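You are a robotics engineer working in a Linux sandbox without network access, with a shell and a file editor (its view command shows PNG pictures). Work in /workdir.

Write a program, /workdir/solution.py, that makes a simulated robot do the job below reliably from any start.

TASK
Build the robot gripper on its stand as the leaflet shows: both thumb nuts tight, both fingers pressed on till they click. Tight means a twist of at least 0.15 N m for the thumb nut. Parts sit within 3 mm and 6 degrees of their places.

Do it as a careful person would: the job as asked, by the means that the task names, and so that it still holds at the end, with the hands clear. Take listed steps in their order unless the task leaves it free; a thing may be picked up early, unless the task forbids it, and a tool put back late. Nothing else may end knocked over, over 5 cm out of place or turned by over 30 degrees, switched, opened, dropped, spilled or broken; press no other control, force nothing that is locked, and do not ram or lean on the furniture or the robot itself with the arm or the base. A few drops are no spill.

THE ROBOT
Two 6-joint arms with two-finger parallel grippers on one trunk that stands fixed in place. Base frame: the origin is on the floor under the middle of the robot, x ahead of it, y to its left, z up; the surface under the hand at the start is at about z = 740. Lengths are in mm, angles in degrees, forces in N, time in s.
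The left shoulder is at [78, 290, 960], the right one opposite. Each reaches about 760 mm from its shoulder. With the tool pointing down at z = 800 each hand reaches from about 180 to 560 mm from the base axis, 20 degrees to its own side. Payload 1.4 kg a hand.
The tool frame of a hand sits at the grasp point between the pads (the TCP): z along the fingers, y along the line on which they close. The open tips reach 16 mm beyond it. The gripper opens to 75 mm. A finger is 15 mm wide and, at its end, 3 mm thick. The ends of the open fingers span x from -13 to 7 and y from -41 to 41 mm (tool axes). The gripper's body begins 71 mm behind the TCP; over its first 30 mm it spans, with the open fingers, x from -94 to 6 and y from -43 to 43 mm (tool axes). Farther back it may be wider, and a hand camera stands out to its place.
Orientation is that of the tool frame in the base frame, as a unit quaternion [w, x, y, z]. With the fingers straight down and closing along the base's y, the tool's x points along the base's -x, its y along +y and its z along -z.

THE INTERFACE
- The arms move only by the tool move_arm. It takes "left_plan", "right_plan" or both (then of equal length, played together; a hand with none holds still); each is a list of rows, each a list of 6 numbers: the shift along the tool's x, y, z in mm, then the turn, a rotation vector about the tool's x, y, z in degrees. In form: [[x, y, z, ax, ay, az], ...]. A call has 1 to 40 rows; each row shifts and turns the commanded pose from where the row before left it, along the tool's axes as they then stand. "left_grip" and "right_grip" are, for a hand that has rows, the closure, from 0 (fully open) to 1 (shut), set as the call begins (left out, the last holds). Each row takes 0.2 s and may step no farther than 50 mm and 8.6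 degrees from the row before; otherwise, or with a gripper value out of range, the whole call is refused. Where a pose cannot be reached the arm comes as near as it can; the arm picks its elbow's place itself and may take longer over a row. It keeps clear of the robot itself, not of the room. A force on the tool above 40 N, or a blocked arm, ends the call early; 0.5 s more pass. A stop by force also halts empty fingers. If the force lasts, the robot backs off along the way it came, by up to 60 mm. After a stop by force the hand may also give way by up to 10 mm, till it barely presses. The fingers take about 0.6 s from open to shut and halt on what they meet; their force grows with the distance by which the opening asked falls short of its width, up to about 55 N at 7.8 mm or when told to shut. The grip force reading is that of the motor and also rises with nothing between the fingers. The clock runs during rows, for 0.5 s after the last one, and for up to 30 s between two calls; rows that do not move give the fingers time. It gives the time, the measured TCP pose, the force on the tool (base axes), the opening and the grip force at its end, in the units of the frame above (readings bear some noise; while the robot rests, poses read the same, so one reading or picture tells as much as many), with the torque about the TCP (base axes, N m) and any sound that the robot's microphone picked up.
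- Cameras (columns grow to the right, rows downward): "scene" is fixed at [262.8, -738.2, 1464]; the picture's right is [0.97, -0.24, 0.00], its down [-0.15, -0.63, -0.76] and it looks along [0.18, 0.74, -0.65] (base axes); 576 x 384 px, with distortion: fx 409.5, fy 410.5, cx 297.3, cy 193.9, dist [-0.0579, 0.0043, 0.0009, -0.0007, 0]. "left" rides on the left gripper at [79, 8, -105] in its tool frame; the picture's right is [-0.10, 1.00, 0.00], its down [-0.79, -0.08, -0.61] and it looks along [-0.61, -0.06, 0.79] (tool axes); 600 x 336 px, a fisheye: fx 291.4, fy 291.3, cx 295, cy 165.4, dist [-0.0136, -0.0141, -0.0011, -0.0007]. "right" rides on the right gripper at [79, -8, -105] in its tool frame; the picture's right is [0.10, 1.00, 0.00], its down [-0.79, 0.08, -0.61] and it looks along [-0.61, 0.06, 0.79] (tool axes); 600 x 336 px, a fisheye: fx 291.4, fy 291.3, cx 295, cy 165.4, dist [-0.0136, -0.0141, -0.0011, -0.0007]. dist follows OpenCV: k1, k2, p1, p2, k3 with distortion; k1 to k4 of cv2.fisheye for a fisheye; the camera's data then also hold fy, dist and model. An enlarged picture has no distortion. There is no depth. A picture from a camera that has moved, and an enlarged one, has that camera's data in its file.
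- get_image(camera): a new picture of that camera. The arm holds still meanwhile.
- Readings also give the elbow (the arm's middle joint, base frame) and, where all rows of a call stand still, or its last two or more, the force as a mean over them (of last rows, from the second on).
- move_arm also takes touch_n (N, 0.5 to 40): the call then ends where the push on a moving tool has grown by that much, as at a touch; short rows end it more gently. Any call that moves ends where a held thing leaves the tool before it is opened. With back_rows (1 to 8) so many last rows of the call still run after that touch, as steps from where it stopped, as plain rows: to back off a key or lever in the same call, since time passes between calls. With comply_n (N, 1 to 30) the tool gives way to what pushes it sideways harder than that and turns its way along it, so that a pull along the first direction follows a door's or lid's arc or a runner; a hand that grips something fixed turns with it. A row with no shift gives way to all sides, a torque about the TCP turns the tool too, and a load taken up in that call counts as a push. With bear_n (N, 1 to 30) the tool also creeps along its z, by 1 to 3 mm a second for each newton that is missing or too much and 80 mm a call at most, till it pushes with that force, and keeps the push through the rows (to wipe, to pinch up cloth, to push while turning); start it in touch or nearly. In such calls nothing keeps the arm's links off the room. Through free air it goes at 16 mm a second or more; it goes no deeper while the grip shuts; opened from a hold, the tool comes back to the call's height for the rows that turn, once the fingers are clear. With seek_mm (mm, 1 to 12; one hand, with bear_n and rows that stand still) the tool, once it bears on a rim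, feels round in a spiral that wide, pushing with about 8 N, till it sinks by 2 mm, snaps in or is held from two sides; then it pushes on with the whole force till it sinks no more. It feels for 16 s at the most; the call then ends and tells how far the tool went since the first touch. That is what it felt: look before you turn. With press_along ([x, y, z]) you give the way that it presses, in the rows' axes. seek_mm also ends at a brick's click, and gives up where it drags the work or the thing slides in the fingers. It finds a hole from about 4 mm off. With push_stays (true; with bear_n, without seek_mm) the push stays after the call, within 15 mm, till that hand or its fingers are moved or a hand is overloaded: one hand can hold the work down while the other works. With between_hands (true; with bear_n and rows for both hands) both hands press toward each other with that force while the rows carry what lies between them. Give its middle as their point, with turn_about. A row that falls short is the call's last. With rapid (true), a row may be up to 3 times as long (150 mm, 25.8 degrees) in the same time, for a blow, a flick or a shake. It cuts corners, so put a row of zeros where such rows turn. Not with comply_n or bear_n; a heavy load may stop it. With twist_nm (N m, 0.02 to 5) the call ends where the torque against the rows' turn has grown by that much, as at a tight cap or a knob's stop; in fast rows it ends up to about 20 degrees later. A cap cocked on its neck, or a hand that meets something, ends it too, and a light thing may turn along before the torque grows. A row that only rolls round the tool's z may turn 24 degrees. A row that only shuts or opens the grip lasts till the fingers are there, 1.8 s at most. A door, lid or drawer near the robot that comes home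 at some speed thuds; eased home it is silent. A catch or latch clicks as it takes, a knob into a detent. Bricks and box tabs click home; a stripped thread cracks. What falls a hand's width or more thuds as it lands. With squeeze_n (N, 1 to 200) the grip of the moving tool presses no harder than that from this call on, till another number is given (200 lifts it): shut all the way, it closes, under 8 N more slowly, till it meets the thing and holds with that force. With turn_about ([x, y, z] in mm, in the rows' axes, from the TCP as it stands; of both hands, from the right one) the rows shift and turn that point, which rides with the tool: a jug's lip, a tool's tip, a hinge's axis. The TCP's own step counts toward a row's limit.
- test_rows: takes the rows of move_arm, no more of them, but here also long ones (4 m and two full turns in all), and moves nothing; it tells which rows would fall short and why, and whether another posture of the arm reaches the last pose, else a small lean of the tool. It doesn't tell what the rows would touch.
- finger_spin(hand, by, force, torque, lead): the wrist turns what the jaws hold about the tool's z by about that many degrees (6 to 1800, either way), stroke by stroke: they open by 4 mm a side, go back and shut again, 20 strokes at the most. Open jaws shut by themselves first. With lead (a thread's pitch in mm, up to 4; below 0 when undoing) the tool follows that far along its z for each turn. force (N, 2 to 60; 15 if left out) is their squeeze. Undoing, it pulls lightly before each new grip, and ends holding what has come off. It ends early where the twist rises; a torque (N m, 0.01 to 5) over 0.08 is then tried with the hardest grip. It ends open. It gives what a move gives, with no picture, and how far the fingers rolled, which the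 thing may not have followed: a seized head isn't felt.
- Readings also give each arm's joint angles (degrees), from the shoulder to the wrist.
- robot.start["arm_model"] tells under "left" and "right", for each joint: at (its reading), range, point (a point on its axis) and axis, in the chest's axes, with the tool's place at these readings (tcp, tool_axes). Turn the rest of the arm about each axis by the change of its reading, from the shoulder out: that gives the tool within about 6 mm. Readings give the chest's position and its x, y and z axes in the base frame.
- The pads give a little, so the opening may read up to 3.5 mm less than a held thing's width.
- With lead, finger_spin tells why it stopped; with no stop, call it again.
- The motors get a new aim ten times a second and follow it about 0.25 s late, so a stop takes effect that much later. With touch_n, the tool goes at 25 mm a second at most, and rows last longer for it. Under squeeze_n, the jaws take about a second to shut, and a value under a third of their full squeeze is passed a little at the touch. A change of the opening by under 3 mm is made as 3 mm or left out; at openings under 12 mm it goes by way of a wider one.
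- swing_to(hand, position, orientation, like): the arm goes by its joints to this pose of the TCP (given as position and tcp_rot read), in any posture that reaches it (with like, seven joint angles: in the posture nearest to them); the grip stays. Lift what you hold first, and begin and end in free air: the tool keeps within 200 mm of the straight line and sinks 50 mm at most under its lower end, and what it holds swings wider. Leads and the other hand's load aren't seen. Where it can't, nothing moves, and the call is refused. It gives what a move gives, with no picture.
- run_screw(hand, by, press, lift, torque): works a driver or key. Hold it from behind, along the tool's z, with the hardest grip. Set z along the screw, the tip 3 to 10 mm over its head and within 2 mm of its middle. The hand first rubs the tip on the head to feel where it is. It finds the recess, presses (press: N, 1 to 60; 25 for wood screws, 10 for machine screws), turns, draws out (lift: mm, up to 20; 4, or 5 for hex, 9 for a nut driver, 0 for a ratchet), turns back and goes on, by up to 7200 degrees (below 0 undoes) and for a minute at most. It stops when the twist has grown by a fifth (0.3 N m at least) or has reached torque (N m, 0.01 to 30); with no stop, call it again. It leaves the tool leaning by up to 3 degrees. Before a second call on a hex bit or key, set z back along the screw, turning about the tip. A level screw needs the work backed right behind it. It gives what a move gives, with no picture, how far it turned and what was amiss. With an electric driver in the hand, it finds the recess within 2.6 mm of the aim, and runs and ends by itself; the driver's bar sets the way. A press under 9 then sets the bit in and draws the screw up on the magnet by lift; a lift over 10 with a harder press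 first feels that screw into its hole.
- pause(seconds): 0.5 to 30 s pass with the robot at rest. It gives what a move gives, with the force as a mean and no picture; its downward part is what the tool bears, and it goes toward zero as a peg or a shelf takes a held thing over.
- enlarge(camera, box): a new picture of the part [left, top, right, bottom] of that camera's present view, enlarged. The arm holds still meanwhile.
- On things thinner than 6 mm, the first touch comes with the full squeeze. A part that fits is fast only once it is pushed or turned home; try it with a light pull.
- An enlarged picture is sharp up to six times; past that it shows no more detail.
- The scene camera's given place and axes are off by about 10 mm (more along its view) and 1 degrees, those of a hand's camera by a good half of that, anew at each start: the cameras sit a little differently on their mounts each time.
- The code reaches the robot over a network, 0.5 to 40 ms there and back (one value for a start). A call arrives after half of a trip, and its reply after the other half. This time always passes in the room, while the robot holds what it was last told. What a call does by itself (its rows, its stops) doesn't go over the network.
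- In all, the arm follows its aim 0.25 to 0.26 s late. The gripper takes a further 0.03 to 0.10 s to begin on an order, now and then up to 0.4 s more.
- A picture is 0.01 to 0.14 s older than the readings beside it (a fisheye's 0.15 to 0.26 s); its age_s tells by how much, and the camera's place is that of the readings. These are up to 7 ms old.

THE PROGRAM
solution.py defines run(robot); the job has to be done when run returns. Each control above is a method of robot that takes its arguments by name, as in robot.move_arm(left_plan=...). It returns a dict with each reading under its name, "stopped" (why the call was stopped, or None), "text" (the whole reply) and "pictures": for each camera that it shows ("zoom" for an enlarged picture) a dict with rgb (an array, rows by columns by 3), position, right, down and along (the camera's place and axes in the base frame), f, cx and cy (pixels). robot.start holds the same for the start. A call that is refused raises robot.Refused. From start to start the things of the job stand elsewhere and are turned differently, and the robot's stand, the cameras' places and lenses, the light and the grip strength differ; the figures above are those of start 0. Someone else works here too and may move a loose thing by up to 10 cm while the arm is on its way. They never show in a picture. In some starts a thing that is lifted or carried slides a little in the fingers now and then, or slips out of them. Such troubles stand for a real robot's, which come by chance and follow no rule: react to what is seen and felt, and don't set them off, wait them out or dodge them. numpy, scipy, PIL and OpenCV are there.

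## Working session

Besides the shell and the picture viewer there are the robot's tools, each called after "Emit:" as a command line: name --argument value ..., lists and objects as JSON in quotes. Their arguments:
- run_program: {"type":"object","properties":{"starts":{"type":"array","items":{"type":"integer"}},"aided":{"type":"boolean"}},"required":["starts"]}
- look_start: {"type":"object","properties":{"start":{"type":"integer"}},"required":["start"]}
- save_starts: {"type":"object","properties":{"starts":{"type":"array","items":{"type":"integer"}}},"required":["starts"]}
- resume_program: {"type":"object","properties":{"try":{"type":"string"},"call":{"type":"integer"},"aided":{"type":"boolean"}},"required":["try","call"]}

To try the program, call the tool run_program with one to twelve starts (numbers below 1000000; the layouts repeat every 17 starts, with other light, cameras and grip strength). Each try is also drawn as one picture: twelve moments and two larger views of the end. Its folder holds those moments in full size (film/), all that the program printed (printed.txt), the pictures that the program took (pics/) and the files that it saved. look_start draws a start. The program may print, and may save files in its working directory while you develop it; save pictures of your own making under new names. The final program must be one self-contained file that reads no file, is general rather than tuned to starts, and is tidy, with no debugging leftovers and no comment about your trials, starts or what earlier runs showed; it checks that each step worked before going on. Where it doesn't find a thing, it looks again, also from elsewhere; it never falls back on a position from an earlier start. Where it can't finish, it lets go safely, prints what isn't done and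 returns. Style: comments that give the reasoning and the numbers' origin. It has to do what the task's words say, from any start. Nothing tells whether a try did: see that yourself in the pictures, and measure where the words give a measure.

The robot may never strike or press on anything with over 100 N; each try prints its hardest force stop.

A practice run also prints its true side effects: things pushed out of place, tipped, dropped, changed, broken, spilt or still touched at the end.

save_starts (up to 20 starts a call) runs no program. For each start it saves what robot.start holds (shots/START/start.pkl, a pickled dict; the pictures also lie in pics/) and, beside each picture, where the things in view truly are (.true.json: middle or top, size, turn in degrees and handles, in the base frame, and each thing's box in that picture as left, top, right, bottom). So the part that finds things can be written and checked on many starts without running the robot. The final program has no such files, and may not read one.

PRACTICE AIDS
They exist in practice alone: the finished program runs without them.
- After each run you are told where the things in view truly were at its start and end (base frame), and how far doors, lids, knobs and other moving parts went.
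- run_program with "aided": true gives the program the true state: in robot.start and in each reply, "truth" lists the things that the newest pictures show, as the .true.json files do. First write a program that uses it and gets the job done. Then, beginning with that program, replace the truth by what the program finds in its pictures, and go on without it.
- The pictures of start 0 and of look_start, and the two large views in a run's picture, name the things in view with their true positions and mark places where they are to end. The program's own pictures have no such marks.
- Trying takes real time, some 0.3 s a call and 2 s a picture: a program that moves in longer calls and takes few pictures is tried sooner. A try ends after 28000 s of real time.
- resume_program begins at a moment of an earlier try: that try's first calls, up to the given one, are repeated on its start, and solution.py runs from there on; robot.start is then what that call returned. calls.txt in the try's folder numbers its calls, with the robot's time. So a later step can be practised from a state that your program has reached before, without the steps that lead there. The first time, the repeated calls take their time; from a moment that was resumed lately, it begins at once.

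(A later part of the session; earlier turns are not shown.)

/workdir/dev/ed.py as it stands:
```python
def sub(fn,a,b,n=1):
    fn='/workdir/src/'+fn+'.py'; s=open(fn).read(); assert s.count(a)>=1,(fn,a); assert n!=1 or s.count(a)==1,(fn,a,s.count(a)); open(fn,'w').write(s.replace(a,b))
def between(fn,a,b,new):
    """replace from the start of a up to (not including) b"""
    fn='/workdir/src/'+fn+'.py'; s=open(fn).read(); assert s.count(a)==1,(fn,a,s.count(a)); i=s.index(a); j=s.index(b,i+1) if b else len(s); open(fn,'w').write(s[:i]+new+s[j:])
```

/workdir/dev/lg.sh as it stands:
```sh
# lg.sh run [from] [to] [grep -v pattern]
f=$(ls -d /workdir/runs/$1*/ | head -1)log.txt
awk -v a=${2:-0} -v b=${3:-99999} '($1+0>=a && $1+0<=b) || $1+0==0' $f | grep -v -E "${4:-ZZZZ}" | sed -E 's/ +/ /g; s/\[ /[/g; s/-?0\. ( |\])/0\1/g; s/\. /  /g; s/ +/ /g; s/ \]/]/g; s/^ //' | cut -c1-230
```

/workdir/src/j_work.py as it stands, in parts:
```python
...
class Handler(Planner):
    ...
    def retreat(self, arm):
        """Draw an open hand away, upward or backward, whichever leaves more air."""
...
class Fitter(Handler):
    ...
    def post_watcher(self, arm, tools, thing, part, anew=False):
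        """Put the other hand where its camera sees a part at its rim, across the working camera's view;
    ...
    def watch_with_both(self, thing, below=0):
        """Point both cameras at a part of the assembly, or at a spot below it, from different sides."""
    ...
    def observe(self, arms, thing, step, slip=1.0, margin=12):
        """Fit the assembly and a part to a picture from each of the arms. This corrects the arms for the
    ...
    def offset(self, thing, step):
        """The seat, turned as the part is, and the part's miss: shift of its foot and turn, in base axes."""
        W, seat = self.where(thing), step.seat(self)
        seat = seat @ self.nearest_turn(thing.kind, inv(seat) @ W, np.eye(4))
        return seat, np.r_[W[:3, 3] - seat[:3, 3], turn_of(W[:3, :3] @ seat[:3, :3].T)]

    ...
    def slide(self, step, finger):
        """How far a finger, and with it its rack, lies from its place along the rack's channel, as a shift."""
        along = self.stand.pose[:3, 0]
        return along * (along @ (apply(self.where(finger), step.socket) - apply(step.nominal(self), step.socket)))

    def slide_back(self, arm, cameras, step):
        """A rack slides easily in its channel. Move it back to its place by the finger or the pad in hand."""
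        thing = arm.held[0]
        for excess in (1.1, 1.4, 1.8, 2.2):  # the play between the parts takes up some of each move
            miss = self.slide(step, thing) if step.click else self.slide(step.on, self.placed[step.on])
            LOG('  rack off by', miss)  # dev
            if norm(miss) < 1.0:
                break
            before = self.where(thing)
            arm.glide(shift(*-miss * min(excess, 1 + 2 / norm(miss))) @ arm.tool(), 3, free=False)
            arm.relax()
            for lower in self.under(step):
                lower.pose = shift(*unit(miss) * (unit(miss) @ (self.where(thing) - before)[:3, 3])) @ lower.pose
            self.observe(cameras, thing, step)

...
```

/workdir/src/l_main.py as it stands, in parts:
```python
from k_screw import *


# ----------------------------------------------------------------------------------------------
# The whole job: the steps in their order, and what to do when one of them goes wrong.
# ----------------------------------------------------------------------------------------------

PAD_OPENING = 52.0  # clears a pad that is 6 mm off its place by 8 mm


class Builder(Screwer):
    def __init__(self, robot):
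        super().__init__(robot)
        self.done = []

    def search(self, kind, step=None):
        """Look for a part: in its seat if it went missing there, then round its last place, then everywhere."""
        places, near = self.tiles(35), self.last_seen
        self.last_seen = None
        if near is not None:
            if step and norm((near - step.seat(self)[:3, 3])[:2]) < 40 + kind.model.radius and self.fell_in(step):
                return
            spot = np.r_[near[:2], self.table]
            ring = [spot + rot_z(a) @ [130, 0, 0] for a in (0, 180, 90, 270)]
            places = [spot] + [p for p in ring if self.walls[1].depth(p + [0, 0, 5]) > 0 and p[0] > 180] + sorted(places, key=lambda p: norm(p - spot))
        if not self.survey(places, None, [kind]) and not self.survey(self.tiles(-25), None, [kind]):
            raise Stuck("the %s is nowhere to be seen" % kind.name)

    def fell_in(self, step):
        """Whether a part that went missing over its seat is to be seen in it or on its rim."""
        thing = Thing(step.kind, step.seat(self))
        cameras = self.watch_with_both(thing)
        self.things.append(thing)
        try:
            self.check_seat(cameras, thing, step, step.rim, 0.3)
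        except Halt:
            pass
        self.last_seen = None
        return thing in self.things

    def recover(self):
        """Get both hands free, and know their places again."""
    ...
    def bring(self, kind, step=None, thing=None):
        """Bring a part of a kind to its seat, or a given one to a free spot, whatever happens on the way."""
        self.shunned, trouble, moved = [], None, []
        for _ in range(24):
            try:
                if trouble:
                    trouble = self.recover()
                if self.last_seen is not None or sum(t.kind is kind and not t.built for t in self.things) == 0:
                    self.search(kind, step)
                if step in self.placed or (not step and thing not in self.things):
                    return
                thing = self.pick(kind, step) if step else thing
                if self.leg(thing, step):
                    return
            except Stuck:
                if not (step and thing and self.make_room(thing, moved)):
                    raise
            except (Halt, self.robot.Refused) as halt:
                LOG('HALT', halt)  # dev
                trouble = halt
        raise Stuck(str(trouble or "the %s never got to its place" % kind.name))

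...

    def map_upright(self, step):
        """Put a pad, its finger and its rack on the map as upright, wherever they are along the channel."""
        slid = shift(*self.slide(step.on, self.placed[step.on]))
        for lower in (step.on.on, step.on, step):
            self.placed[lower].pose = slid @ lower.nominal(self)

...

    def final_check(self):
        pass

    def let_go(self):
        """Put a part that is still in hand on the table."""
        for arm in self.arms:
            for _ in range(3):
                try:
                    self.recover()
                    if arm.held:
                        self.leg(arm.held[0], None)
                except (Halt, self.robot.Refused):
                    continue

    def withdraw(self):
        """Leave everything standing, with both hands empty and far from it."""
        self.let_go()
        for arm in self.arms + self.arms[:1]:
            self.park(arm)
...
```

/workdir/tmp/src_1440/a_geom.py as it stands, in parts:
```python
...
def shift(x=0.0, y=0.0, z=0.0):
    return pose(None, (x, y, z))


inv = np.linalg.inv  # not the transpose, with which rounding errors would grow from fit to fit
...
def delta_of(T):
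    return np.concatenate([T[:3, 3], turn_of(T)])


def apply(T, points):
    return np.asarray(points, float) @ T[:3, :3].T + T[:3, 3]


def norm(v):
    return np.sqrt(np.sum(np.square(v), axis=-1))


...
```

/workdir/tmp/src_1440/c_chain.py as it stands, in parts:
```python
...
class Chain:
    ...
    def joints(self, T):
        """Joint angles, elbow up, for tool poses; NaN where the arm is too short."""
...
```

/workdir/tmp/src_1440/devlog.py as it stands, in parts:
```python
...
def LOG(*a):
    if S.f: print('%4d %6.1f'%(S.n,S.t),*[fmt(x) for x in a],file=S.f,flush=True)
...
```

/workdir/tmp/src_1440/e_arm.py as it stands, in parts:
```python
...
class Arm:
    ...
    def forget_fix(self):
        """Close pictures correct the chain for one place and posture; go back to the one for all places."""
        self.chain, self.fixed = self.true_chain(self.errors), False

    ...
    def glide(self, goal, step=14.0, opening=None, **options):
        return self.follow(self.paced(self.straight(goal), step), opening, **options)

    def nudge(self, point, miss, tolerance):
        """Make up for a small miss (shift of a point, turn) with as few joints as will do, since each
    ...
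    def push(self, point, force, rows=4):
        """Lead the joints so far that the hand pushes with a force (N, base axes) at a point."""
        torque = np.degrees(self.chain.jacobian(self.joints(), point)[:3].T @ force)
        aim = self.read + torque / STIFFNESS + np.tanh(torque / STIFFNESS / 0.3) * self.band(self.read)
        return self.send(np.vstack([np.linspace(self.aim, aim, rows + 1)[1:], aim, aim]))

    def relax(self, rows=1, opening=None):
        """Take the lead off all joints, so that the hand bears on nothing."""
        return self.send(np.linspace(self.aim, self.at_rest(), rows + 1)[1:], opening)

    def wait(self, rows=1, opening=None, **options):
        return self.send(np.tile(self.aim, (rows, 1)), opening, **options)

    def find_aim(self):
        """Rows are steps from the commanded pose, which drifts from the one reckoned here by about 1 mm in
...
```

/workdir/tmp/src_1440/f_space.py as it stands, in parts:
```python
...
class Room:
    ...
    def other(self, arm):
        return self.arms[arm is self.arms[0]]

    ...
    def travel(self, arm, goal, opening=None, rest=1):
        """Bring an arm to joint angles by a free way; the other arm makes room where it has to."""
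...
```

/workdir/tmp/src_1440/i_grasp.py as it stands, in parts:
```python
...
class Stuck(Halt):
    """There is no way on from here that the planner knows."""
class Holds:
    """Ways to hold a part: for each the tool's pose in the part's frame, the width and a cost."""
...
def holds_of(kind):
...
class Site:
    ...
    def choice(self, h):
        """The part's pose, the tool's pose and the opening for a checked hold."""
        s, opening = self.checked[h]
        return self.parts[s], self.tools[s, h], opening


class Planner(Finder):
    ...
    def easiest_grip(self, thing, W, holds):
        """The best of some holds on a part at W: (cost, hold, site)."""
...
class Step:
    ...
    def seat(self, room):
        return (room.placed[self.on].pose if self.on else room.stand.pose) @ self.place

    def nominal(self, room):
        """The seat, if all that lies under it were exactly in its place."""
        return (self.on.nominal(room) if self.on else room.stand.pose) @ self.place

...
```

```bash
cd /workdir; grep -E "TRIAL|HOLD|Trace|Error|HALT|STOP" runs/048_start112/log.txt | sed -E 's/ +/ /g' | cut -c1-220
```

```text
1166 1501.1 HOLD right 30.21 [ 25.54 37.32 70.1 59.59 63.8 -65.98] 2
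1179 1514.0 TRIAL 1 push -1.50 1.20 before [-0.2 5. ] hand [-0.2 -1.4 -0.8] [-0.4 1.4 -0.1] held [-0.5 1.5] [ 0.1 -1. ] after [-0.6 1.4] 51.70
1198 1535.2 TRIAL 1 nudge -1.50 4.50 before [-0.8 -0.1] hand [-1.4 -1.7 -0.9] [-0.8 1. -0.3] held [-0.7 0.9] [-0.3 -1. ] after [-0.8 5. ] 51.70
1211 1550.3 TRIAL 1 twist 1.50 3.50 before [-0.8 5. ] hand [-1.1 1.4 0.2] [-0.5 -0.9 2.6] held [-0.8 -0.7] [-0. 0.5] after [-0.8 5.3] 51.40
1220 1560.5 TRIAL 1 push -1.50 2.00 before [-0.8 5.3] hand [-0.3 -1.1 2.5] [-0.4 1.6 3.1] held [-1.4 1.4] [ 0.5 -0.7] after [-1.4 1.2] 51.70
1238 1580.5 TRIAL 1 nudge -2.50 6 before [-1.2 5.1] hand [-0.8 -2.2 2.1] [-1. 0.4 2.7] held [-1.2 0.5] [0.6 0.1] after [-1.3 0.9] 51.40
1260 1606.2 TRIAL 1 twist 1.50 5 before [-1. 5.3] hand [-0.1 0.5 2.2] [-0.2 -4.2 6.2] held [-0.9 -4.1] [0.5 3.3] after [-0.8 2.1] 51.40
1281 1629.9 TRIAL 1 push -0.50 1.20 before [-0.7 5.5] hand [-0.3 -2.4 6.6] [ 0.5 -1.7 6.7] held [-0.5 -2. ] [0.7 1.9] after [-0.7 2.9] 51.90
1300 1651.4 TRIAL 1 push -2.50 1.20 before [-0.8 4. ] hand [ 0.5 -1.2 6.3] [ 0.4 -0.4 6.4] held [-0.6 -1.1] [0.8 1.3] after [-0.7 3.3] 51.90
1313 1667.7 TRIAL 1 twist 2.50 5 before [-0.7 3.3] hand [-0.1 0. 6.6] [-1.1 -5.6 10.2] held [-0.5 -5.4] [0.7 4.3] after [-0.7 1.4] 52.10
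1320 1688.0 HOLD left 30.00 [ 34.91 44.92 56.7 56.88 65.36 -50.22] 2
1343 1711.6 TRIAL 0 push -1.50 1.20 before [0.2 2.2] hand [ 0.2 -0.7 -0.5] [1.4 2.2 0.4] held [0.2 2.1] [-0.5 -1.9] after [0.2 2.1] 51.40
1362 1733.2 TRIAL 0 nudge -1.50 4.50 before [0.6 1.2] hand [-0.9 -1.8 -0.4] [-0.2 0.5 0.3] held [0.6 0.9] [-1. -1.4] after [0.5 4.1] 51.40
1375 1748.2 TRIAL 0 twist 1.50 3.50 before [0.5 4.1] hand [-0.4 2.1 0.5] [ 1. -2.4 3. ] held [ 0.8 -1.9] [-0.4 1.1] after [0.6 2.3] 51.40
1394 1769.4 TRIAL 0 push -1.50 2.00 before [0.5 4.3] hand [ 0.8 -1.6 2.1] [0.1 2.4 3. ] held [0.5 2. ] [-0.3 -1.8] after [0.4 2.1] 51.70
1415 1793.3 TRIAL 0 nudge -2.50 6 before [0.6 2.5] hand [ 1.1 -2.6 1. ] [1.4 0. 1.8] held [ 0.6 -0.3] [-0. 0.2] after [0.6 0.6] 51.40
1435 1816.8 TRIAL 0 twist 1.50 5 before [0.5 4.4] hand [1.1 1.2 2.7] [ 1.3 -3.1 7.1] held [ 0.9 -2.9] [-0.5 1.8] after [0.7 2.7] 51.90
1456 1840.3 TRIAL 0 push -0.50 1.20 before [0.8 1.1] hand [0.1 0.3 6.4] [0.9 0.2 6.5] held [0.9 0.2] [-0. -0.2] after [0.9 0.4] 52.30
1477 1863.9 TRIAL 0 push -2.50 1.20 before [0.8 2.1] hand [ 1. -2.1 5.5] [ 0.3 -0.5 5.8] held [ 1.1 -1.5] [0.4 1.3] after [1. 1.1] 51.90
1499 1890.7 TRIAL 0 twist 2.50 5 before [1.1 1.4] hand [1.8 0.4 5.9] [ 2.7 -5.6 9.9] held [ 1.3 -5.4] [-0.2 3.8] after [1.1 0.7] 52.10
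```

```bash
cd /workdir/dev; cat > /tmp/e5.py <<'EOF'
from ed import *
between('l_main','    def map_upright(self','    def let_go(self)','''    def final_check(self):
        """Right the fingers in turn, till both are found in place. Their racks mesh with one pinion, so work on
        one may stir the other."""
        calm, misses = 0, {}
        for step in PAD_STEPS * 3:
            if calm < 2:
                try:
                    self.recover()
                    misses[step] = self.pad_miss(self.watch_with_both(self.placed[step], 15), step)
                    calm += 1
                    if norm(misses[step]) > PAD_MISS:
                        calm, misses[step] = 1, self.right_finger(step)
                except (Halt, self.robot.Refused) as halt:
                    LOG('HALT', halt)  # dev
                    calm = 0
        self.done = [step for step in self.done if norm(misses.get(step, np.zeros(2))) < 3]

''')
sub('l_main','''PAD_OPENING = 52.0  # clears a pad that is 6 mm off its place by 8 mm


class Builder(Screwer):''','class Builder(Righter):')
sub('l_main','from k_screw import *','from k_right import *')
sub('l_main','''            except (Halt, self.robot.Refused) as halt:
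                LOG('HALT', halt)  # dev
                if attempt == 3:''','''            except (Halt, self.robot.Refused):
                LOG('HALT', sys.exc_info()[1])  # dev
                if attempt == 3:''')
sub('l_main','''                except (Halt, self.robot.Refused) as halt:
                    LOG('HALT', halt)  # dev
                    calm = 0''','''                except (Halt, self.robot.Refused):
                    LOG('HALT', sys.exc_info()[1])  # dev
                    calm = 0''')
between('j_work','    def slide_back(self','            LOG(\'  rack off by\'','''    def slide_back(self, arm, cameras, step):
        """A rack slides easily in its channel. Move it back to its place by the finger in hand."""
        thing = arm.held[0]
        for excess in (1.1, 1.4, 1.8, 2.2):  # the play between the parts takes up some of each move
            miss = self.slide(step, thing)
''')
open('/workdir/src/k_right.py','w').write('''from k_screw import *


# ----------------------------------------------------------------------------------------------
# Righting the fingers. A finger with its pad overhangs its rack, and tips inward by the 4 degrees
# that the rack's play allows, which is 5 mm at the pad. It stands upright only once the rack lies
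# against the channel's inner wall, where friction holds it.
# ----------------------------------------------------------------------------------------------

PAD_MISS = 2.0  # mm: the task allows 3, and two cameras measure to about 0.5
PAD_OPENING = 52.0  # clears a pad that is 6 mm off its place by 8 mm


class Righter(Screwer):
    def map_upright(self, step):
        """Put a pad, its finger and its rack on the map as upright, wherever they are along the channel."""
        slid = shift(*self.slide(step.on, self.placed[step.on]))
        for lower in (step.on.on, step.on, step):
            self.placed[lower].pose = slid @ lower.nominal(self)

    def pad_miss(self, cameras, step):
        """Look how far a pad's middle is off its place, with its finger: along the channel, and inward."""
        self.map_upright(step)
        self.observe(cameras, self.placed[step], step, 0.7, 25)
        miss = apply(inv(step.nominal(self)) @ step.seat(self), PAD.model.middle)[:2]
        LOG('FINAL', PAD_STEPS.index(step), miss, delta_of(inv(step.on.on.nominal(self)) @ self.placed[step.on.on].pose), self.offset(self.placed[step], step)[1])  # dev
        return miss

    def flank_pad(self, step):
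        """Bring a hand's open jaws to both sides of a pad, across the channel. Gives the cameras, that
        hand's first, and the tool's pose in the pad's frame."""
        self.map_upright(step)
        pad, across = self.placed[step], Holds([hold for hold in holds_of(PAD).found if abs(hold[0][1, 1]) > 0.9])
        _, h, site = self.easiest_grip(pad, pad.pose, across)
        if not site:
            raise Stuck("no hand gets at the finger pad")
        arm, tool = site.arm, site.choice(h)[1]
        hold, backed = inv(pad.pose) @ tool, tool @ shift(0, 0, -STANDOFF)
        cameras = [arm] + self.post_watcher(arm, [tool, backed], pad, shift(0, 0, -15) @ pad.pose)
        arm.forget_fix()
        self.travel(arm, arm.chain.joints(backed), PAD_OPENING, rest=0)
        arm.find_aim()
        self.pad_miss(cameras, step)
        arm.glide(tool, 16, rest=2)
        return cameras, hold

    def bring_tips(self, arm, goal, tries):
        """Bring the jaws' tips to within half a millimetre of a point, sideways."""
        for _ in range(tries):
            tips = apply(arm.tool(), PINCH)
            if norm((goal - tips) / [0.5, 0.5, 2]) < 1:
                break
            arm.nudge(tips, np.r_[goal - tips, 0, 0, 0], np.array([0.4, 0.4, 1.5, 2, 2, 2]))

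    def right_finger(self, step):
        """Grip a pad with its finger tipped a little outward, slide it to its place along the channel, and
        push inward till the rack is at the wall. The play between the parts lets the pad come in by about
        3 mm first. It should end just inward of upright, since from outward the finger would fall back with
        a swing. Gives the pad's miss."""
        cameras, hold = self.flank_pad(step)
        arm, outward = cameras[0], 2.2
        miss = self.pad_miss(cameras, step)
        for _ in range(5):
            if norm(miss) < PAD_MISS or arm.lost_aim:
                break
            place = step.nominal(self)
            tips = lambda along: apply(place @ shift(along, -outward, 0) @ hold, PINCH)
            self.bring_tips(arm, tips(miss[0]), 3)
            arm.wait(4, opening=0, squeeze_n=SQUEEZE)
            if abs(miss[0]) > 1.1:
                self.bring_tips(arm, tips(-0.6 * np.sign(miss[0])), 2)
            for force in (1.8, 3.0):  # N: several times the rack's friction
                arm.push(apply(place, [0, 0, -57]), force * place[:3, 1], 2)  # the rack's teeth lie 57 mm under the pad
                inward = apply(inv(place) @ arm.tool() @ inv(hold), PAD.model.middle)[1]
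                if inward > 0:
                    break
            LOG(' pushed', outward, force, inward, arm.width)  # dev
            outward = np.clip(outward + 0.6 * (inward - 0.7), 0.5, 4)
            arm.relax(2)
            arm.wait(8, PAD_OPENING)
            arm.find_aim()
            miss = self.pad_miss(cameras, step)
        self.retreat(arm)
        return miss
''')
EOF
PYTHONPATH=. python /tmp/e5.py; cat build.py; cat ../src/devlog.py; head -12 ../src/a_geom.py; cat head.txt
```

```text
"""concatenate the modules into one file without the dev lines"""
import re,glob,sys
HEAD=open('/workdir/dev/head.txt').read()
out=[]
for fn in sorted(glob.glob('/workdir/src/[a-z]_*.py')):
    lines=[l for l in open(fn).read().split('\n') if not l.rstrip().endswith('# dev') and not re.match(r'(from \S+ import |import )',l)]
    out.append('\n'.join(lines).strip('\n'))
s=HEAD.rstrip('\n')+'\n\n\n'+'\n\n\n'.join(out)+'\n'
s=re.sub(r'\n{4,}','\n\n\n',s)
s=re.sub(r'\n{3}(?= )','\n\n',s)
open(sys.argv[1],'w').write(s)
compile(s,'solution','exec')
print(len(s.split('\n')),'lines; longest',max(map(len,s.split('\n'))))
import numpy as np, pickle, os
np.set_printoptions(precision=2,suppress=True,linewidth=200)
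class S: f=None; t=0; n=0; k=0
def fmt(x):
    if isinstance(x,(float,np.floating)): return '%.2f'%x
    if isinstance(x,(list,tuple)): return '['+' '.join(fmt(v) for v in x)+']'
    return str(x)
def LOG(*a):
    if S.f: print('%4d %6.1f'%(S.n,S.t),*[fmt(x) for x in a],file=S.f,flush=True)
def KEEP(name,picture,solids):
    """store a picture with its fitted models for later viewing"""
    if not S.f: return
    import cv2, ck
    S.k+=1; os.makedirs('k',exist_ok=True)
    d=dict(jpg=cv2.imencode('.jpg',picture.rgb[...,::-1],[1,95])[1],f=picture.f,centre=picture.centre,pose=picture.pose,grey=picture.grey,width=picture.arm.width,mount=picture.arm.mount(),solids=solids)
    ck.dump(d,'k/%04d_%d_%s.pkl'%(S.n,S.k,name.replace(' ','_')))
def DATA(name,**k):
    if S.f: pickle.dump((name,S.n,S.t,k),open('data.pkl','ab'))
import cv2
import numpy as np
from functools import cached_property
from itertools import product
from scipy.spatial import ConvexHull
from scipy.spatial.transform import Rotation

cv2.setNumThreads(1)
from devlog import LOG, KEEP, DATA, S  # dev


# ----------------------------------------------------------------------------------------------
"""Builds the robot gripper on its stand, in the order of the leaflet.

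The hands' cameras do all the measuring: solid models of the kit are fitted to the edges in enlarged
pictures. The stand gives the arms' errors; a planner chooses the grips; both cameras watch each part
go in; and every step is checked before the next one begins. Lengths are in mm, angles in degrees.
"""
from copy import copy
from functools import cached_property, lru_cache
from itertools import islice, product

import cv2
import numpy as np
from scipy.optimize import least_squares
from scipy.spatial import ConvexHull
from scipy.spatial.transform import Rotation
```

```bash
cd /workdir/dev; mv ../src/k_right.py ../src/k_tilt.py; cat > /tmp/e6.py <<'EOF'
from ed import *
sub('l_main','from k_right import *','from k_tilt import *\nimport sys  # dev')
sub('l_main','''                    calm += 1
                    if norm(misses[step]) > PAD_MISS:
                        calm, misses[step] = 1, self.right_finger(step)
''','''                    if norm(misses[step]) > PAD_MISS:
                        calm, misses[step] = 0, self.right_finger(step)
                    calm = calm + 1 if norm(misses[step]) <= PAD_MISS else 0
''')
EOF
PYTHONPATH=. python /tmp/e6.py; cd ..; python dev/build.py tmp/sol.py; echo '{"resume":"/workdir/runs/045_start112/ck_17.pkl","until":17}' > dev/cfg.json; free -m; nproc
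```

```text
3027 lines; longest 151
               total        used        free      shared  buff/cache   available
Mem:            3984         389        3160          13         689        3595
Swap:              0           0           0
2
```

Emit:
resume_program --try "045_start112" --call 1158

```text
start 112: the program ran to its end; ended at 1515 s after 37 calls; force stops 0; side effects: none; picture: runs/049_start112/film.png
truly, at the start (base frame, mm): gear motor middle [358.0, -232.0, 769.0], turned -120.0 degrees; driver board middle [549.0, 171.0, 764.0], turned -87.0 degrees; capacitor middle [326.0, 110.0, 755.0], turned -106.0 degrees; gripper shell middle [542.0, 272.0, 763.0], turned 34.0 degrees; guide deck middle [321.0, 278.0, 748.0], turned 111.0 degrees; brass pinion middle [282.0, 39.0, 750.0], turned -92.0 degrees; slotted cover middle [519.0, -314.0, 761.0], turned -73.0 degrees; toothed rack middle [416.0, 99.0, 757.0], turned -89.0 degrees; finger pad middle [350.0, -371.0, 753.0], turned 30.0 degrees; toothed rack middle [557.0, -59.0, 757.0], turned 98.0 degrees; finger pad middle [554.0, -453.0, 753.0], turned -90.0 degrees; camera mast middle [551.0, 120.0, 776.0], turned -87.0 degrees; wrist camera middle [272.0, -429.0, 752.0], turned 126.0 degrees; thumb nut middle [414.0, -339.0, 749.0], turned -4.0 degrees; gripper finger middle [251.0, -350.0, 748.0], turned 13.0 degrees; thumb nut middle [297.0, -153.0, 749.0], turned -134.0 degrees
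truly, at the end (base frame, mm): gripper shell middle [465.0, -46.0, 799.0], turned -90.0 degrees; guide deck middle [465.0, -45.0, 830.0], turned 90.0 degrees; brass pinion middle [464.0, -45.0, 838.0], turned 135.0 degrees; slotted cover middle [464.0, -45.0, 841.0], turned 90.0 degrees; toothed rack middle [447.0, -28.0, 845.0], turned -91.0 degrees; finger pad middle [467.0, -23.0, 906.0], turned 90.0 degrees; toothed rack middle [482.0, -62.0, 845.0], turned 90.0 degrees; finger pad middle [464.0, -68.0, 906.0], turned -89.0 degrees; camera mast middle [407.0, -45.0, 802.0], turned 0.0 degrees; wrist camera middle [407.0, -46.0, 835.0], turned -90.0 degrees; thumb nut middle [465.0, -106.0, 853.0], turned -129.0 degrees; gripper finger middle [472.0, -67.0, 882.0], turned 91.0 degrees; thumb nut middle [465.0, 16.0, 853.0], turned 179.0 degrees; gripper finger middle [458.0, -24.0, 882.0], turned -91.0 degrees; cover rest middle [520.0, -314.0, 749.0], turned -73.0 degrees; board holder middle [547.0, 146.0, 749.0], turned -89.0 degrees
done 17
```

Emit:
run_program --starts '[114,116,118,119,120,123,124,126]'

```text
start 114: the program ran to its end; ended at 1546 s after 1103 calls; force stops 0; side effects: none; picture: runs/050_start114/film.png
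truly, at the start (base frame, mm): gear motor middle [343.0, 122.0, 769.0], turned 170.0 degrees; driver board middle [534.0, 125.0, 764.0], turned -78.0 degrees; capacitor middle [387.0, 20.0, 755.0], turned -151.0 degrees; gripper shell middle [228.0, 153.0, 763.0], turned 113.0 degrees; guide deck middle [311.0, -24.0, 748.0], turned -104.0 degrees; brass pinion middle [500.0, -124.0, 750.0], turned 87.0 degrees; slotted cover middle [439.0, -422.0, 761.0], turned -60.0 degrees; toothed rack middle [474.0, 229.0, 757.0], turned -143.0 degrees; finger pad middle [323.0, -256.0, 753.0], turned 153.0 degrees; toothed rack middle [289.0, 393.0, 757.0], turned -51.0 degrees; finger pad middle [291.0, -576.0, 753.0], turned -149.0 degrees; camera mast middle [545.0, 76.0, 776.0], turned -78.0 degrees; wrist camera middle [202.0, -247.0, 752.0], turned 176.0 degrees; thumb nut middle [283.0, -202.0, 749.0], turned -54.0 degrees; gripper finger middle [266.0, -372.0, 748.0], turned 161.0 degrees; thumb nut middle [528.0, 12.0, 749.0], turned -4.0 degrees
truly, at the end (base frame, mm): gear motor middle [414.0, -95.0, 808.0], turned 115.0 degrees; driver board middle [415.0, -62.0, 797.0], turned -90.0 degrees; capacitor middle [415.0, -127.0, 794.0], turned -19.0 degrees; gripper shell middle [415.0, -94.0, 799.0], turned 90.0 degrees; guide deck middle [414.0, -95.0, 830.0], turned -90.0 degrees; brass pinion middle [414.0, -95.0, 838.0], turned 117.0 degrees; slotted cover middle [415.0, -95.0, 841.0], turned 90.0 degrees; toothed rack middle [397.0, -79.0, 845.0], turned -90.0 degrees; finger pad middle [414.0, -74.0, 906.0], turned 91.0 degrees; toothed rack middle [431.0, -111.0, 845.0], turned 90.0 degrees; finger pad middle [413.0, -117.0, 906.0], turned -88.0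 degrees; camera mast middle [357.0, -95.0, 802.0], turned 0.0 degrees; wrist camera middle [357.0, -95.0, 835.0], turned -90.0 degrees; thumb nut middle [415.0, -156.0, 853.0], turned -106.0 degrees; gripper finger middle [422.0, -116.0, 882.0], turned 92.0 degrees; thumb nut middle [415.0, -34.0, 853.0], turned -69.0 degrees
done 17

start 116: the program ran to its end; ended at 1664 s after 1230 calls; force stops 0; side effects: none; picture: runs/050_start116/film.png
truly, at the start (base frame, mm): gear motor middle [420.0, 471.0, 769.0], turned 151.0 degrees; driver board middle [437.0, 257.0, 764.0], turned -87.0 degrees; capacitor middle [218.0, 189.0, 755.0], turned -11.0 degrees; gripper shell middle [641.0, 329.0, 763.0], turned -77.0 degrees; guide deck middle [343.0, 278.0, 748.0], turned -92.0 degrees; brass pinion middle [284.0, 191.0, 750.0], turned 177.0 degrees; slotted cover middle [512.0, -283.0, 761.0], turned -83.0 degrees; toothed rack middle [436.0, 371.0, 757.0], turned 168.0 degrees; finger pad middle [356.0, -122.0, 753.0], turned 78.0 degrees; toothed rack middle [245.0, 455.0, 757.0], turned -117.0 degrees; finger pad middle [379.0, -176.0, 753.0], turned -155.0 degrees; camera mast middle [440.0, 206.0, 776.0], turned -87.0 degrees; wrist camera middle [554.0, -157.0, 752.0], turned 74.0 degrees; thumb nut middle [437.0, -242.0, 749.0], turned -135.0 degrees; gripper finger middle [332.0, 123.0, 748.0], turned -103.0 degrees; thumb nut middle [361.0, -252.0, 749.0], turned 76.0 degrees
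truly, at the end (base frame, mm): gear motor middle [465.0, 55.0, 808.0], turned 61.0 degrees; driver board middle [465.0, 87.0, 797.0], turned -90.0 degrees; capacitor middle [465.0, 23.0, 794.0], turned 68.0 degrees; gripper shell middle [465.0, 56.0, 799.0], turned 90.0 degrees; guide deck middle [464.0, 55.0, 830.0], turned 90.0 degrees; brass pinion middle [464.0, 55.0, 838.0], turned -166.0 degrees; slotted cover middle [464.0, 55.0, 841.0], turned 90.0 degrees; toothed rack middle [447.0, 71.0, 845.0], turned -90.0 degrees; finger pad middle [467.0, 76.0, 906.0], turned 90.0 degrees; toothed rack middle [482.0, 39.0, 845.0], turned 91.0 degrees; finger pad middle [464.0, 34.0, 906.0], turned -90.0 degrees; camera mast middle [407.0, 55.0, 802.0], turned 0.0 degrees; wrist camera middle [407.0, 54.0, 835.0], turned 90.0 degrees; thumb nut middle [465.0, 116.0, 853.0], turned -138.0 degrees; gripper finger middle [458.0, 76.0, 882.0], turned -91.0 degrees; thumb nut middle [465.0, -6.0, 853.0], turned -48.0 degrees
done 17

start 118: the program ran to its end; ended at 1387 s after 1057 calls; force stops 0; side effects: none; picture: runs/050_start118/film.png
truly, at the start (base frame, mm): gear motor middle [352.0, 159.0, 769.0], turned -125.0 degrees; driver board middle [485.0, 135.0, 764.0], turned -55.0 degrees; capacitor middle [290.0, -96.0, 755.0], turned 31.0 degrees; gripper shell middle [680.0, 278.0, 763.0], turned 31.0 degrees; guide deck middle [430.0, 393.0, 748.0], turned 57.0 degrees; brass pinion middle [402.0, 262.0, 750.0], turned -2.0 degrees; slotted cover middle [585.0, -417.0, 761.0], turned -94.0 degrees; toothed rack middle [250.0, 155.0, 757.0], turned 84.0 degrees; finger pad middle [407.0, -463.0, 753.0], turned -107.0 degrees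; toothed rack middle [251.0, 331.0, 757.0], turned -92.0 degrees; finger pad middle [256.0, -52.0, 753.0], turned -48.0 degrees; camera mast middle [514.0, 94.0, 776.0], turned -55.0 degrees; wrist camera middle [269.0, -383.0, 752.0], turned 169.0 degrees; thumb nut middle [475.0, -360.0, 749.0], turned -92.0 degrees; gripper finger middle [375.0, -39.0, 748.0], turned 45.0 degrees; thumb nut middle [335.0, -511.0, 749.0], turned 141.0 degrees
truly, at the end (base frame, mm): gear motor middle [464.0, -45.0, 808.0], turned -172.0 degrees; driver board middle [465.0, -12.0, 797.0], turned -90.0 degrees; capacitor middle [464.0, -77.0, 794.0], turned -108.0 degrees; gripper shell middle [465.0, -46.0, 799.0], turned -90.0 degrees; guide deck middle [465.0, -45.0, 830.0], turned -90.0 degrees; brass pinion middle [464.0, -46.0, 838.0], turned -66.0 degrees; slotted cover middle [464.0, -44.0, 841.0], turned 90.0 degrees; toothed rack middle [447.0, -29.0, 845.0], turned -90.0 degrees; finger pad middle [464.0, -67.0, 906.0], turned -90.0 degrees; toothed rack middle [482.0, -62.0, 845.0], turned 90.0 degrees; finger pad middle [465.0, -24.0, 906.0], turned -92.0 degrees; camera mast middle [407.0, -45.0, 802.0], turned 2.0 degrees; wrist camera middle [408.0, -45.0, 835.0], turned -88.0 degrees; thumb nut middle [465.0, 16.0, 853.0], turned -93.0 degrees; gripper finger middle [457.0, -24.0, 882.0], turned -92.0 degrees; thumb nut middle [465.0, -106.0, 853.0], turned 76.0 degrees
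done 17

start 119: the program ran to its end; ended at 539 s after 431 calls; force stops 0; side effects: none; picture: runs/050_start119/film.png
truly, at the start (base frame, mm): gear motor middle [417.0, 171.0, 769.0], turned 158.0 degrees; driver board middle [565.0, 219.0, 764.0], turned -102.0 degrees; capacitor middle [284.0, 62.0, 755.0], turned 88.0 degrees; gripper shell middle [556.0, 348.0, 763.0], turned -17.0 degrees; guide deck middle [418.0, 301.0, 748.0], turned -78.0 degrees; brass pinion middle [418.0, -31.0, 750.0], turned -167.0 degrees; slotted cover middle [624.0, -335.0, 761.0], turned -89.0 degrees; toothed rack middle [631.0, 443.0, 757.0], turned -6.0 degrees; finger pad middle [425.0, -357.0, 753.0], turned 33.0 degrees; toothed rack middle [429.0, 489.0, 757.0], turned 157.0 degrees; finger pad middle [348.0, -51.0, 753.0], turned -125.0 degrees; camera mast middle [554.0, 169.0, 776.0], turned -102.0 degrees; wrist camera middle [491.0, -240.0, 752.0], turned -38.0 degrees; thumb nut middle [552.0, -122.0, 749.0], turned -80.0 degrees; gripper finger middle [426.0, 48.0, 748.0], turned -168.0 degrees; thumb nut middle [421.0, -221.0, 749.0], turned -147.0 degrees
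truly, at the end (base frame, mm): gear motor middle [514.0, 5.0, 808.0], turned 110.0 degrees; driver board middle [515.0, 38.0, 797.0], turned -90.0 degrees; capacitor middle [515.0, -28.0, 794.0], turned 12.0 degrees; gripper shell middle [515.0, 4.0, 799.0], turned -90.0 degrees; guide deck middle [514.0, 5.0, 830.0], turned -90.0 degrees; brass pinion middle [514.0, 5.0, 838.0], turned -105.0 degrees; slotted cover middle [643.0, -334.0, 761.0], turned -81.0 degrees; toothed rack middle [497.0, 21.0, 845.0], turned -90.0 degrees; finger pad middle [425.0, -357.0, 753.0], turned 33.0 degrees; toothed rack middle [532.0, -11.0, 845.0], turned 90.0 degrees; finger pad middle [348.0, -51.0, 753.0], turned -125.0 degrees; camera mast middle [552.0, 169.0, 776.0], turned -100.0 degrees; wrist camera middle [491.0, -240.0, 752.0], turned -38.0 degrees; thumb nut middle [552.0, -122.0, 749.0], turned -80.0 degrees; gripper finger middle [426.0, 48.0, 748.0], turned -168.0 degrees; thumb nut middle [421.0, -221.0, 749.0], turned -147.0 degrees
done 8

start 120: the program ran to its end; ended at 1433 s after 1053 calls; force stops 0; side effects: none; picture: runs/050_start120/film.png
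truly, at the start (base frame, mm): gear motor middle [286.0, -205.0, 769.0], turned 149.0 degrees; driver board middle [474.0, 117.0, 764.0], turned -113.0 degrees; capacitor middle [356.0, -200.0, 755.0], turned 72.0 degrees; gripper shell middle [661.0, 236.0, 763.0], turned 7.0 degrees; guide deck middle [268.0, 281.0, 748.0], turned 2.0 degrees; brass pinion middle [225.0, -96.0, 750.0], turned 13.0 degrees; slotted cover middle [545.0, -455.0, 761.0], turned -69.0 degrees; toothed rack middle [358.0, 434.0, 757.0], turned 41.0 degrees; finger pad middle [298.0, -129.0, 753.0], turned -1.0 degrees; toothed rack middle [248.0, 124.0, 757.0], turned 175.0 degrees; finger pad middle [344.0, -266.0, 753.0], turned -142.0 degrees; camera mast middle [454.0, 70.0, 776.0], turned -113.0 degrees; wrist camera middle [340.0, -511.0, 752.0], turned -135.0 degrees; thumb nut middle [535.0, -106.0, 749.0], turned -179.0 degrees; gripper finger middle [267.0, -302.0, 748.0], turned 178.0 degrees; thumb nut middle [479.0, -85.0, 749.0], turned 47.0 degrees
truly, at the end (base frame, mm): gear motor middle [414.0, -95.0, 808.0], turned 157.0 degrees; capacitor middle [415.0, -127.0, 794.0], turned -145.0 degrees; gripper shell middle [416.0, -95.0, 799.0], turned -90.0 degrees; guide deck middle [415.0, -95.0, 830.0], turned 90.0 degrees; brass pinion middle [414.0, -96.0, 838.0], turned -13.0 degrees; slotted cover middle [414.0, -95.0, 841.0], turned 90.0 degrees; toothed rack middle [432.0, -111.0, 845.0], turned 90.0 degrees; finger pad middle [417.0, -72.0, 906.0], turned -90.0 degrees; toothed rack middle [398.0, -77.0, 845.0], turned -91.0 degrees; finger pad middle [413.0, -117.0, 906.0], turned -89.0 degrees; camera mast middle [357.0, -95.0, 802.0], turned -90.0 degrees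; wrist camera middle [358.0, -95.0, 835.0], turned -90.0 degrees; thumb nut middle [415.0, -156.0, 853.0], turned 135.0 degrees; gripper finger middle [422.0, -117.0, 882.0], turned 91.0 degrees; thumb nut middle [415.0, -34.0, 853.0], turned -12.0 degrees; gripper finger middle [408.0, -72.0, 882.0], turned -90.0 degrees
done 17

start 123: the program ran to its end; ended at 1815 s after 1447 calls; force stops 0; side effects: none; picture: runs/050_start123/film.png
truly, at the start (base frame, mm): gear motor middle [404.0, -16.0, 769.0], turned -89.0 degrees; driver board middle [515.0, 148.0, 764.0], turned -126.0 degrees; capacitor middle [470.0, 40.0, 755.0], turned -145.0 degrees; gripper shell middle [631.0, 332.0, 763.0], turned -126.0 degrees; guide deck middle [451.0, 403.0, 748.0], turned -22.0 degrees; brass pinion middle [308.0, 243.0, 750.0], turned -151.0 degrees; slotted cover middle [497.0, -430.0, 761.0], turned -111.0 degrees; toothed rack middle [331.0, 60.0, 757.0], turned 41.0 degrees; finger pad middle [343.0, -55.0, 753.0], turned -70.0 degrees; toothed rack middle [306.0, 332.0, 757.0], turned 91.0 degrees; finger pad middle [327.0, -464.0, 753.0], turned -41.0 degrees; camera mast middle [485.0, 107.0, 776.0], turned -126.0 degrees; wrist camera middle [563.0, -143.0, 752.0], turned 8.0 degrees; thumb nut middle [415.0, -258.0, 749.0], turned 47.0 degrees; gripper finger middle [514.0, -293.0, 748.0], turned 4.0 degrees; thumb nut middle [303.0, -393.0, 749.0], turned 34.0 degrees
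truly, at the end (base frame, mm): gear motor middle [464.0, -45.0, 808.0], turned -175.0 degrees; driver board middle [465.0, -14.0, 797.0], turned 90.0 degrees; capacitor middle [466.0, -77.0, 794.0], turned 82.0 degrees; gripper shell middle [465.0, -45.0, 799.0], turned 90.0 degrees; guide deck middle [464.0, -45.0, 830.0], turned -90.0 degrees; brass pinion middle [464.0, -45.0, 838.0], turned 92.0 degrees; slotted cover middle [465.0, -45.0, 841.0], turned -90.0 degrees; toothed rack middle [447.0, -29.0, 845.0], turned -90.0 degrees; finger pad middle [467.0, -24.0, 906.0], turned -90.0 degrees; toothed rack middle [482.0, -63.0, 845.0], turned 89.0 degrees; finger pad middle [464.0, -68.0, 906.0], turned -92.0 degrees; camera mast middle [407.0, -45.0, 802.0], turned -90.0 degrees; wrist camera middle [407.0, -45.0, 835.0], turned -90.0 degrees; thumb nut middle [465.0, 16.0, 853.0], turned -61.0 degrees; gripper finger middle [472.0, -68.0, 882.0], turned 88.0 degrees; thumb nut middle [465.0, -106.0, 853.0], turned -18.0 degrees
done 17

start 124: the program ran to its end; ended at 1328 s after 1013 calls; force stops 0; side effects: none; picture: runs/050_start124/film.png
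truly, at the start (base frame, mm): gear motor middle [244.0, 161.0, 769.0], turned 76.0 degrees; driver board middle [555.0, 206.0, 764.0], turned -61.0 degrees; capacitor middle [448.0, 449.0, 755.0], turned 139.0 degrees; gripper shell middle [458.0, 331.0, 763.0], turned -160.0 degrees; guide deck middle [329.0, 498.0, 748.0], turned 99.0 degrees; brass pinion middle [244.0, 324.0, 750.0], turned -100.0 degrees; slotted cover middle [433.0, -214.0, 761.0], turned -107.0 degrees; toothed rack middle [255.0, 259.0, 757.0], turned 136.0 degrees; finger pad middle [349.0, -208.0, 753.0], turned 48.0 degrees; toothed rack middle [313.0, 37.0, 757.0], turned 75.0 degrees; finger pad middle [702.0, -257.0, 753.0], turned 99.0 degrees; camera mast middle [580.0, 162.0, 776.0], turned -61.0 degrees; wrist camera middle [531.0, -176.0, 752.0], turned 69.0 degrees; thumb nut middle [417.0, 244.0, 749.0], turned -29.0 degrees; gripper finger middle [372.0, -29.0, 748.0], turned -85.0 degrees; thumb nut middle [493.0, -68.0, 749.0], turned 116.0 degrees
truly, at the end (base frame, mm): gear motor middle [464.0, 55.0, 808.0], turned -14.0 degrees; capacitor middle [465.0, 23.0, 794.0], turned 49.0 degrees; gripper shell middle [466.0, 54.0, 799.0], turned 90.0 degrees; guide deck middle [464.0, 55.0, 830.0], turned -90.0 degrees; brass pinion middle [464.0, 55.0, 838.0], turned -1.0 degrees; slotted cover middle [464.0, 54.0, 841.0], turned -90.0 degrees; toothed rack middle [481.0, 38.0, 845.0], turned 90.0 degrees; finger pad middle [465.0, 77.0, 906.0], turned 90.0 degrees; toothed rack middle [446.0, 72.0, 845.0], turned -91.0 degrees; finger pad middle [463.0, 33.0, 906.0], turned 89.0 degrees; camera mast middle [407.0, 55.0, 802.0], turned 1.0 degrees; wrist camera middle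 [408.0, 54.0, 835.0], turned 91.0 degrees; thumb nut middle [465.0, 116.0, 853.0], turned -164.0 degrees; gripper finger middle [456.0, 77.0, 882.0], turned -90.0 degrees; thumb nut middle [465.0, -6.0, 853.0], turned 70.0 degrees; gripper finger middle [471.0, 34.0, 882.0], turned 90.0 degrees
done 17

start 126: the program ran to its end; ended at 526 s after 421 calls; force stops 0; side effects: none; picture: runs/050_start126/film.png
truly, at the start (base frame, mm): gear motor middle [409.0, -49.0, 769.0], turned 75.0 degrees; driver board middle [645.0, 164.0, 764.0], turned -98.0 degrees; capacitor middle [340.0, -70.0, 755.0], turned 151.0 degrees; gripper shell middle [384.0, 84.0, 763.0], turned 173.0 degrees; guide deck middle [516.0, 130.0, 748.0], turned 100.0 degrees; brass pinion middle [573.0, 282.0, 750.0], turned -136.0 degrees; slotted cover middle [540.0, -448.0, 761.0], turned -101.0 degrees; toothed rack middle [409.0, 242.0, 757.0], turned -105.0 degrees; finger pad middle [533.0, -247.0, 753.0], turned 33.0 degrees; toothed rack middle [328.0, 232.0, 757.0], turned -112.0 degrees; finger pad middle [598.0, -311.0, 753.0], turned 100.0 degrees; camera mast middle [638.0, 113.0, 776.0], turned -98.0 degrees; wrist camera middle [405.0, -281.0, 752.0], turned 81.0 degrees; thumb nut middle [526.0, -312.0, 749.0], turned -63.0 degrees; gripper finger middle [695.0, -13.0, 748.0], turned 156.0 degrees; thumb nut middle [463.0, -499.0, 749.0], turned -150.0 degrees
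truly, at the end (base frame, mm): gear motor middle [564.0, -95.0, 808.0], turned 105.0 degrees; capacitor middle [565.0, -127.0, 794.0], turned 143.0 degrees; gripper shell middle [565.0, -94.0, 799.0], turned -90.0 degrees; guide deck middle [564.0, -96.0, 830.0], turned 90.0 degrees; brass pinion middle [565.0, -95.0, 838.0], turned 141.0 degrees; slotted cover middle [540.0, -448.0, 761.0], turned -101.0 degrees; toothed rack middle [546.0, -80.0, 845.0], turned -90.0 degrees; finger pad middle [533.0, -247.0, 753.0], turned 33.0 degrees; toothed rack middle [328.0, 232.0, 757.0], turned -112.0 degrees; finger pad middle [598.0, -311.0, 753.0], turned 100.0 degrees; camera mast middle [637.0, 114.0, 776.0], turned -97.0 degrees; wrist camera middle [405.0, -281.0, 752.0], turned 81.0 degrees; thumb nut middle [526.0, -312.0, 749.0], turned -63.0 degrees; gripper finger middle [695.0, -13.0, 748.0], turned 156.0 degrees; thumb nut middle [463.0, -499.0, 749.0], turned -150.0 degrees; gripper finger middle [642.0, -201.0, 748.0], turned -138.0 degrees
done 7
```

```bash
cd /workdir; tail -3 tmp/mem.log; sort -k2 -n tmp/mem.log | tail -2; for s in 119 126; do echo == $s; sh dev/lg.sh 050_start$s 385 9999 'nudge|gate|observe' | tail -42; done
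```

```text
bash: line 381: setsid: command not found
bash: line 381: setsid: command not found
== 119
427 534.4 blob wood [676 -362.] []
427 534.4 blob wood [652 -338.] []
427 534.4 blob wood [661 -402.] []
427 534.4 blob black [674 -361.] []
427 534.4 blob black [651 -336.] []
427 534.4 blob black [692 -386.] []
427 534.4 blob black [641 -274.] []
427 534.4 blob black [625 -400.] []
427 534.4 blob black [661 -401.] []
427 534.4 blob grey [647 -334.] [[cover 0.37]]
427 534.4 blob grey [917 -381.] []
429 536.8 review [cover@[657, -344, 743]/0.31]
429 536.8 blob brass [654 -337.] []
429 536.8 blob wood [654 -337.] []
429 536.8 blob wood [680 -360.] []
429 536.8 blob black [678 -362.] []
429 536.8 blob black [652 -337.] []
429 536.8 blob black [623 -401.] []
429 536.8 blob grey [639 -325.] [[cover 0.41]]
431 539.0 review [cover@[657, -338, 743]/0.60]
431 539.0 blob brass [654 -339.] []
431 539.0 blob wood [654 -338.] []
431 539.0 blob wood [681 -360.] []
431 539.0 blob black [677 -361.] []
431 539.0 blob black [625 -404.] []
431 539.0 blob black [652 -337.] []
431 539.0 blob grey [642 -327.] [[cover 0.42]]
431 539.0 Traceback (most recent call last):
File "/workdir/dev/devrun.py", line 35, in run
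c.bring(step.kind,step)
~~~~~~~^^^^^^^^^^^^^^^^
File "/workdir/src/l_main.py", line 94, in bring
if self.leg(thing, step):
~~~~~~~~^^^^^^^^^^^^^
File "/workdir/src/l_main.py", line 55, in leg
h, site = self.plan(thing, step)
~~~~~~~~~^^^^^^^^^^^^^
File "/workdir/src/i_grasp.py", line 202, in plan
raise Stuck("no grip brings the %s to its place" % thing.kind.name)
i_grasp.Stuck: no grip brings the cover to its place

431 539.0 checkpoint fail cpu 78.83
== 126
412 519.7 dip to 5.10 [-0.39 -2.22 6.8 -0.88 -1.61 -0.68] [-3.7 -0.3 0.5]
413 520.9 sink to -0.40 [-0.79 -1.12 0.24 -0.42 -0.37 -0.08] [-10.7 -0.1 -1.6]
414 521.8 sink to -2.00 [-0.79 -1 0.2 -0.37 -0.36 -0.07] [-10.6 -0.6 -0.2]
416 521.8 down [-0.81 -0.34 0.06 0.12 -1.49 -0.14]
421 526.1 guesses [0.60]
421 526.1 SEATED rack [-0.94 -0.37 0.08 0.03 -0.25 0.05] 0.60
421 526.1 checkpoint 7 cpu 76.07
421 526.1 Traceback (most recent call last):
File "/workdir/dev/devrun.py", line 35, in run
c.bring(step.kind,step)
~~~~~~~^^^^^^^^^^^^^^^^
File "/workdir/src/l_main.py", line 94, in bring
if self.leg(thing, step):
~~~~~~~~^^^^^^^^^^^^^
File "/workdir/src/l_main.py", line 55, in leg
h, site = self.plan(thing, step)
~~~~~~~~~^^^^^^^^^^^^^
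File "/workdir/src/i_grasp.py", line 202, in plan
raise Stuck("no grip brings the %s to its place" % thing.kind.name)
i_grasp.Stuck: no grip brings the rack to its place

421 526.1 checkpoint fail cpu 76.44
```

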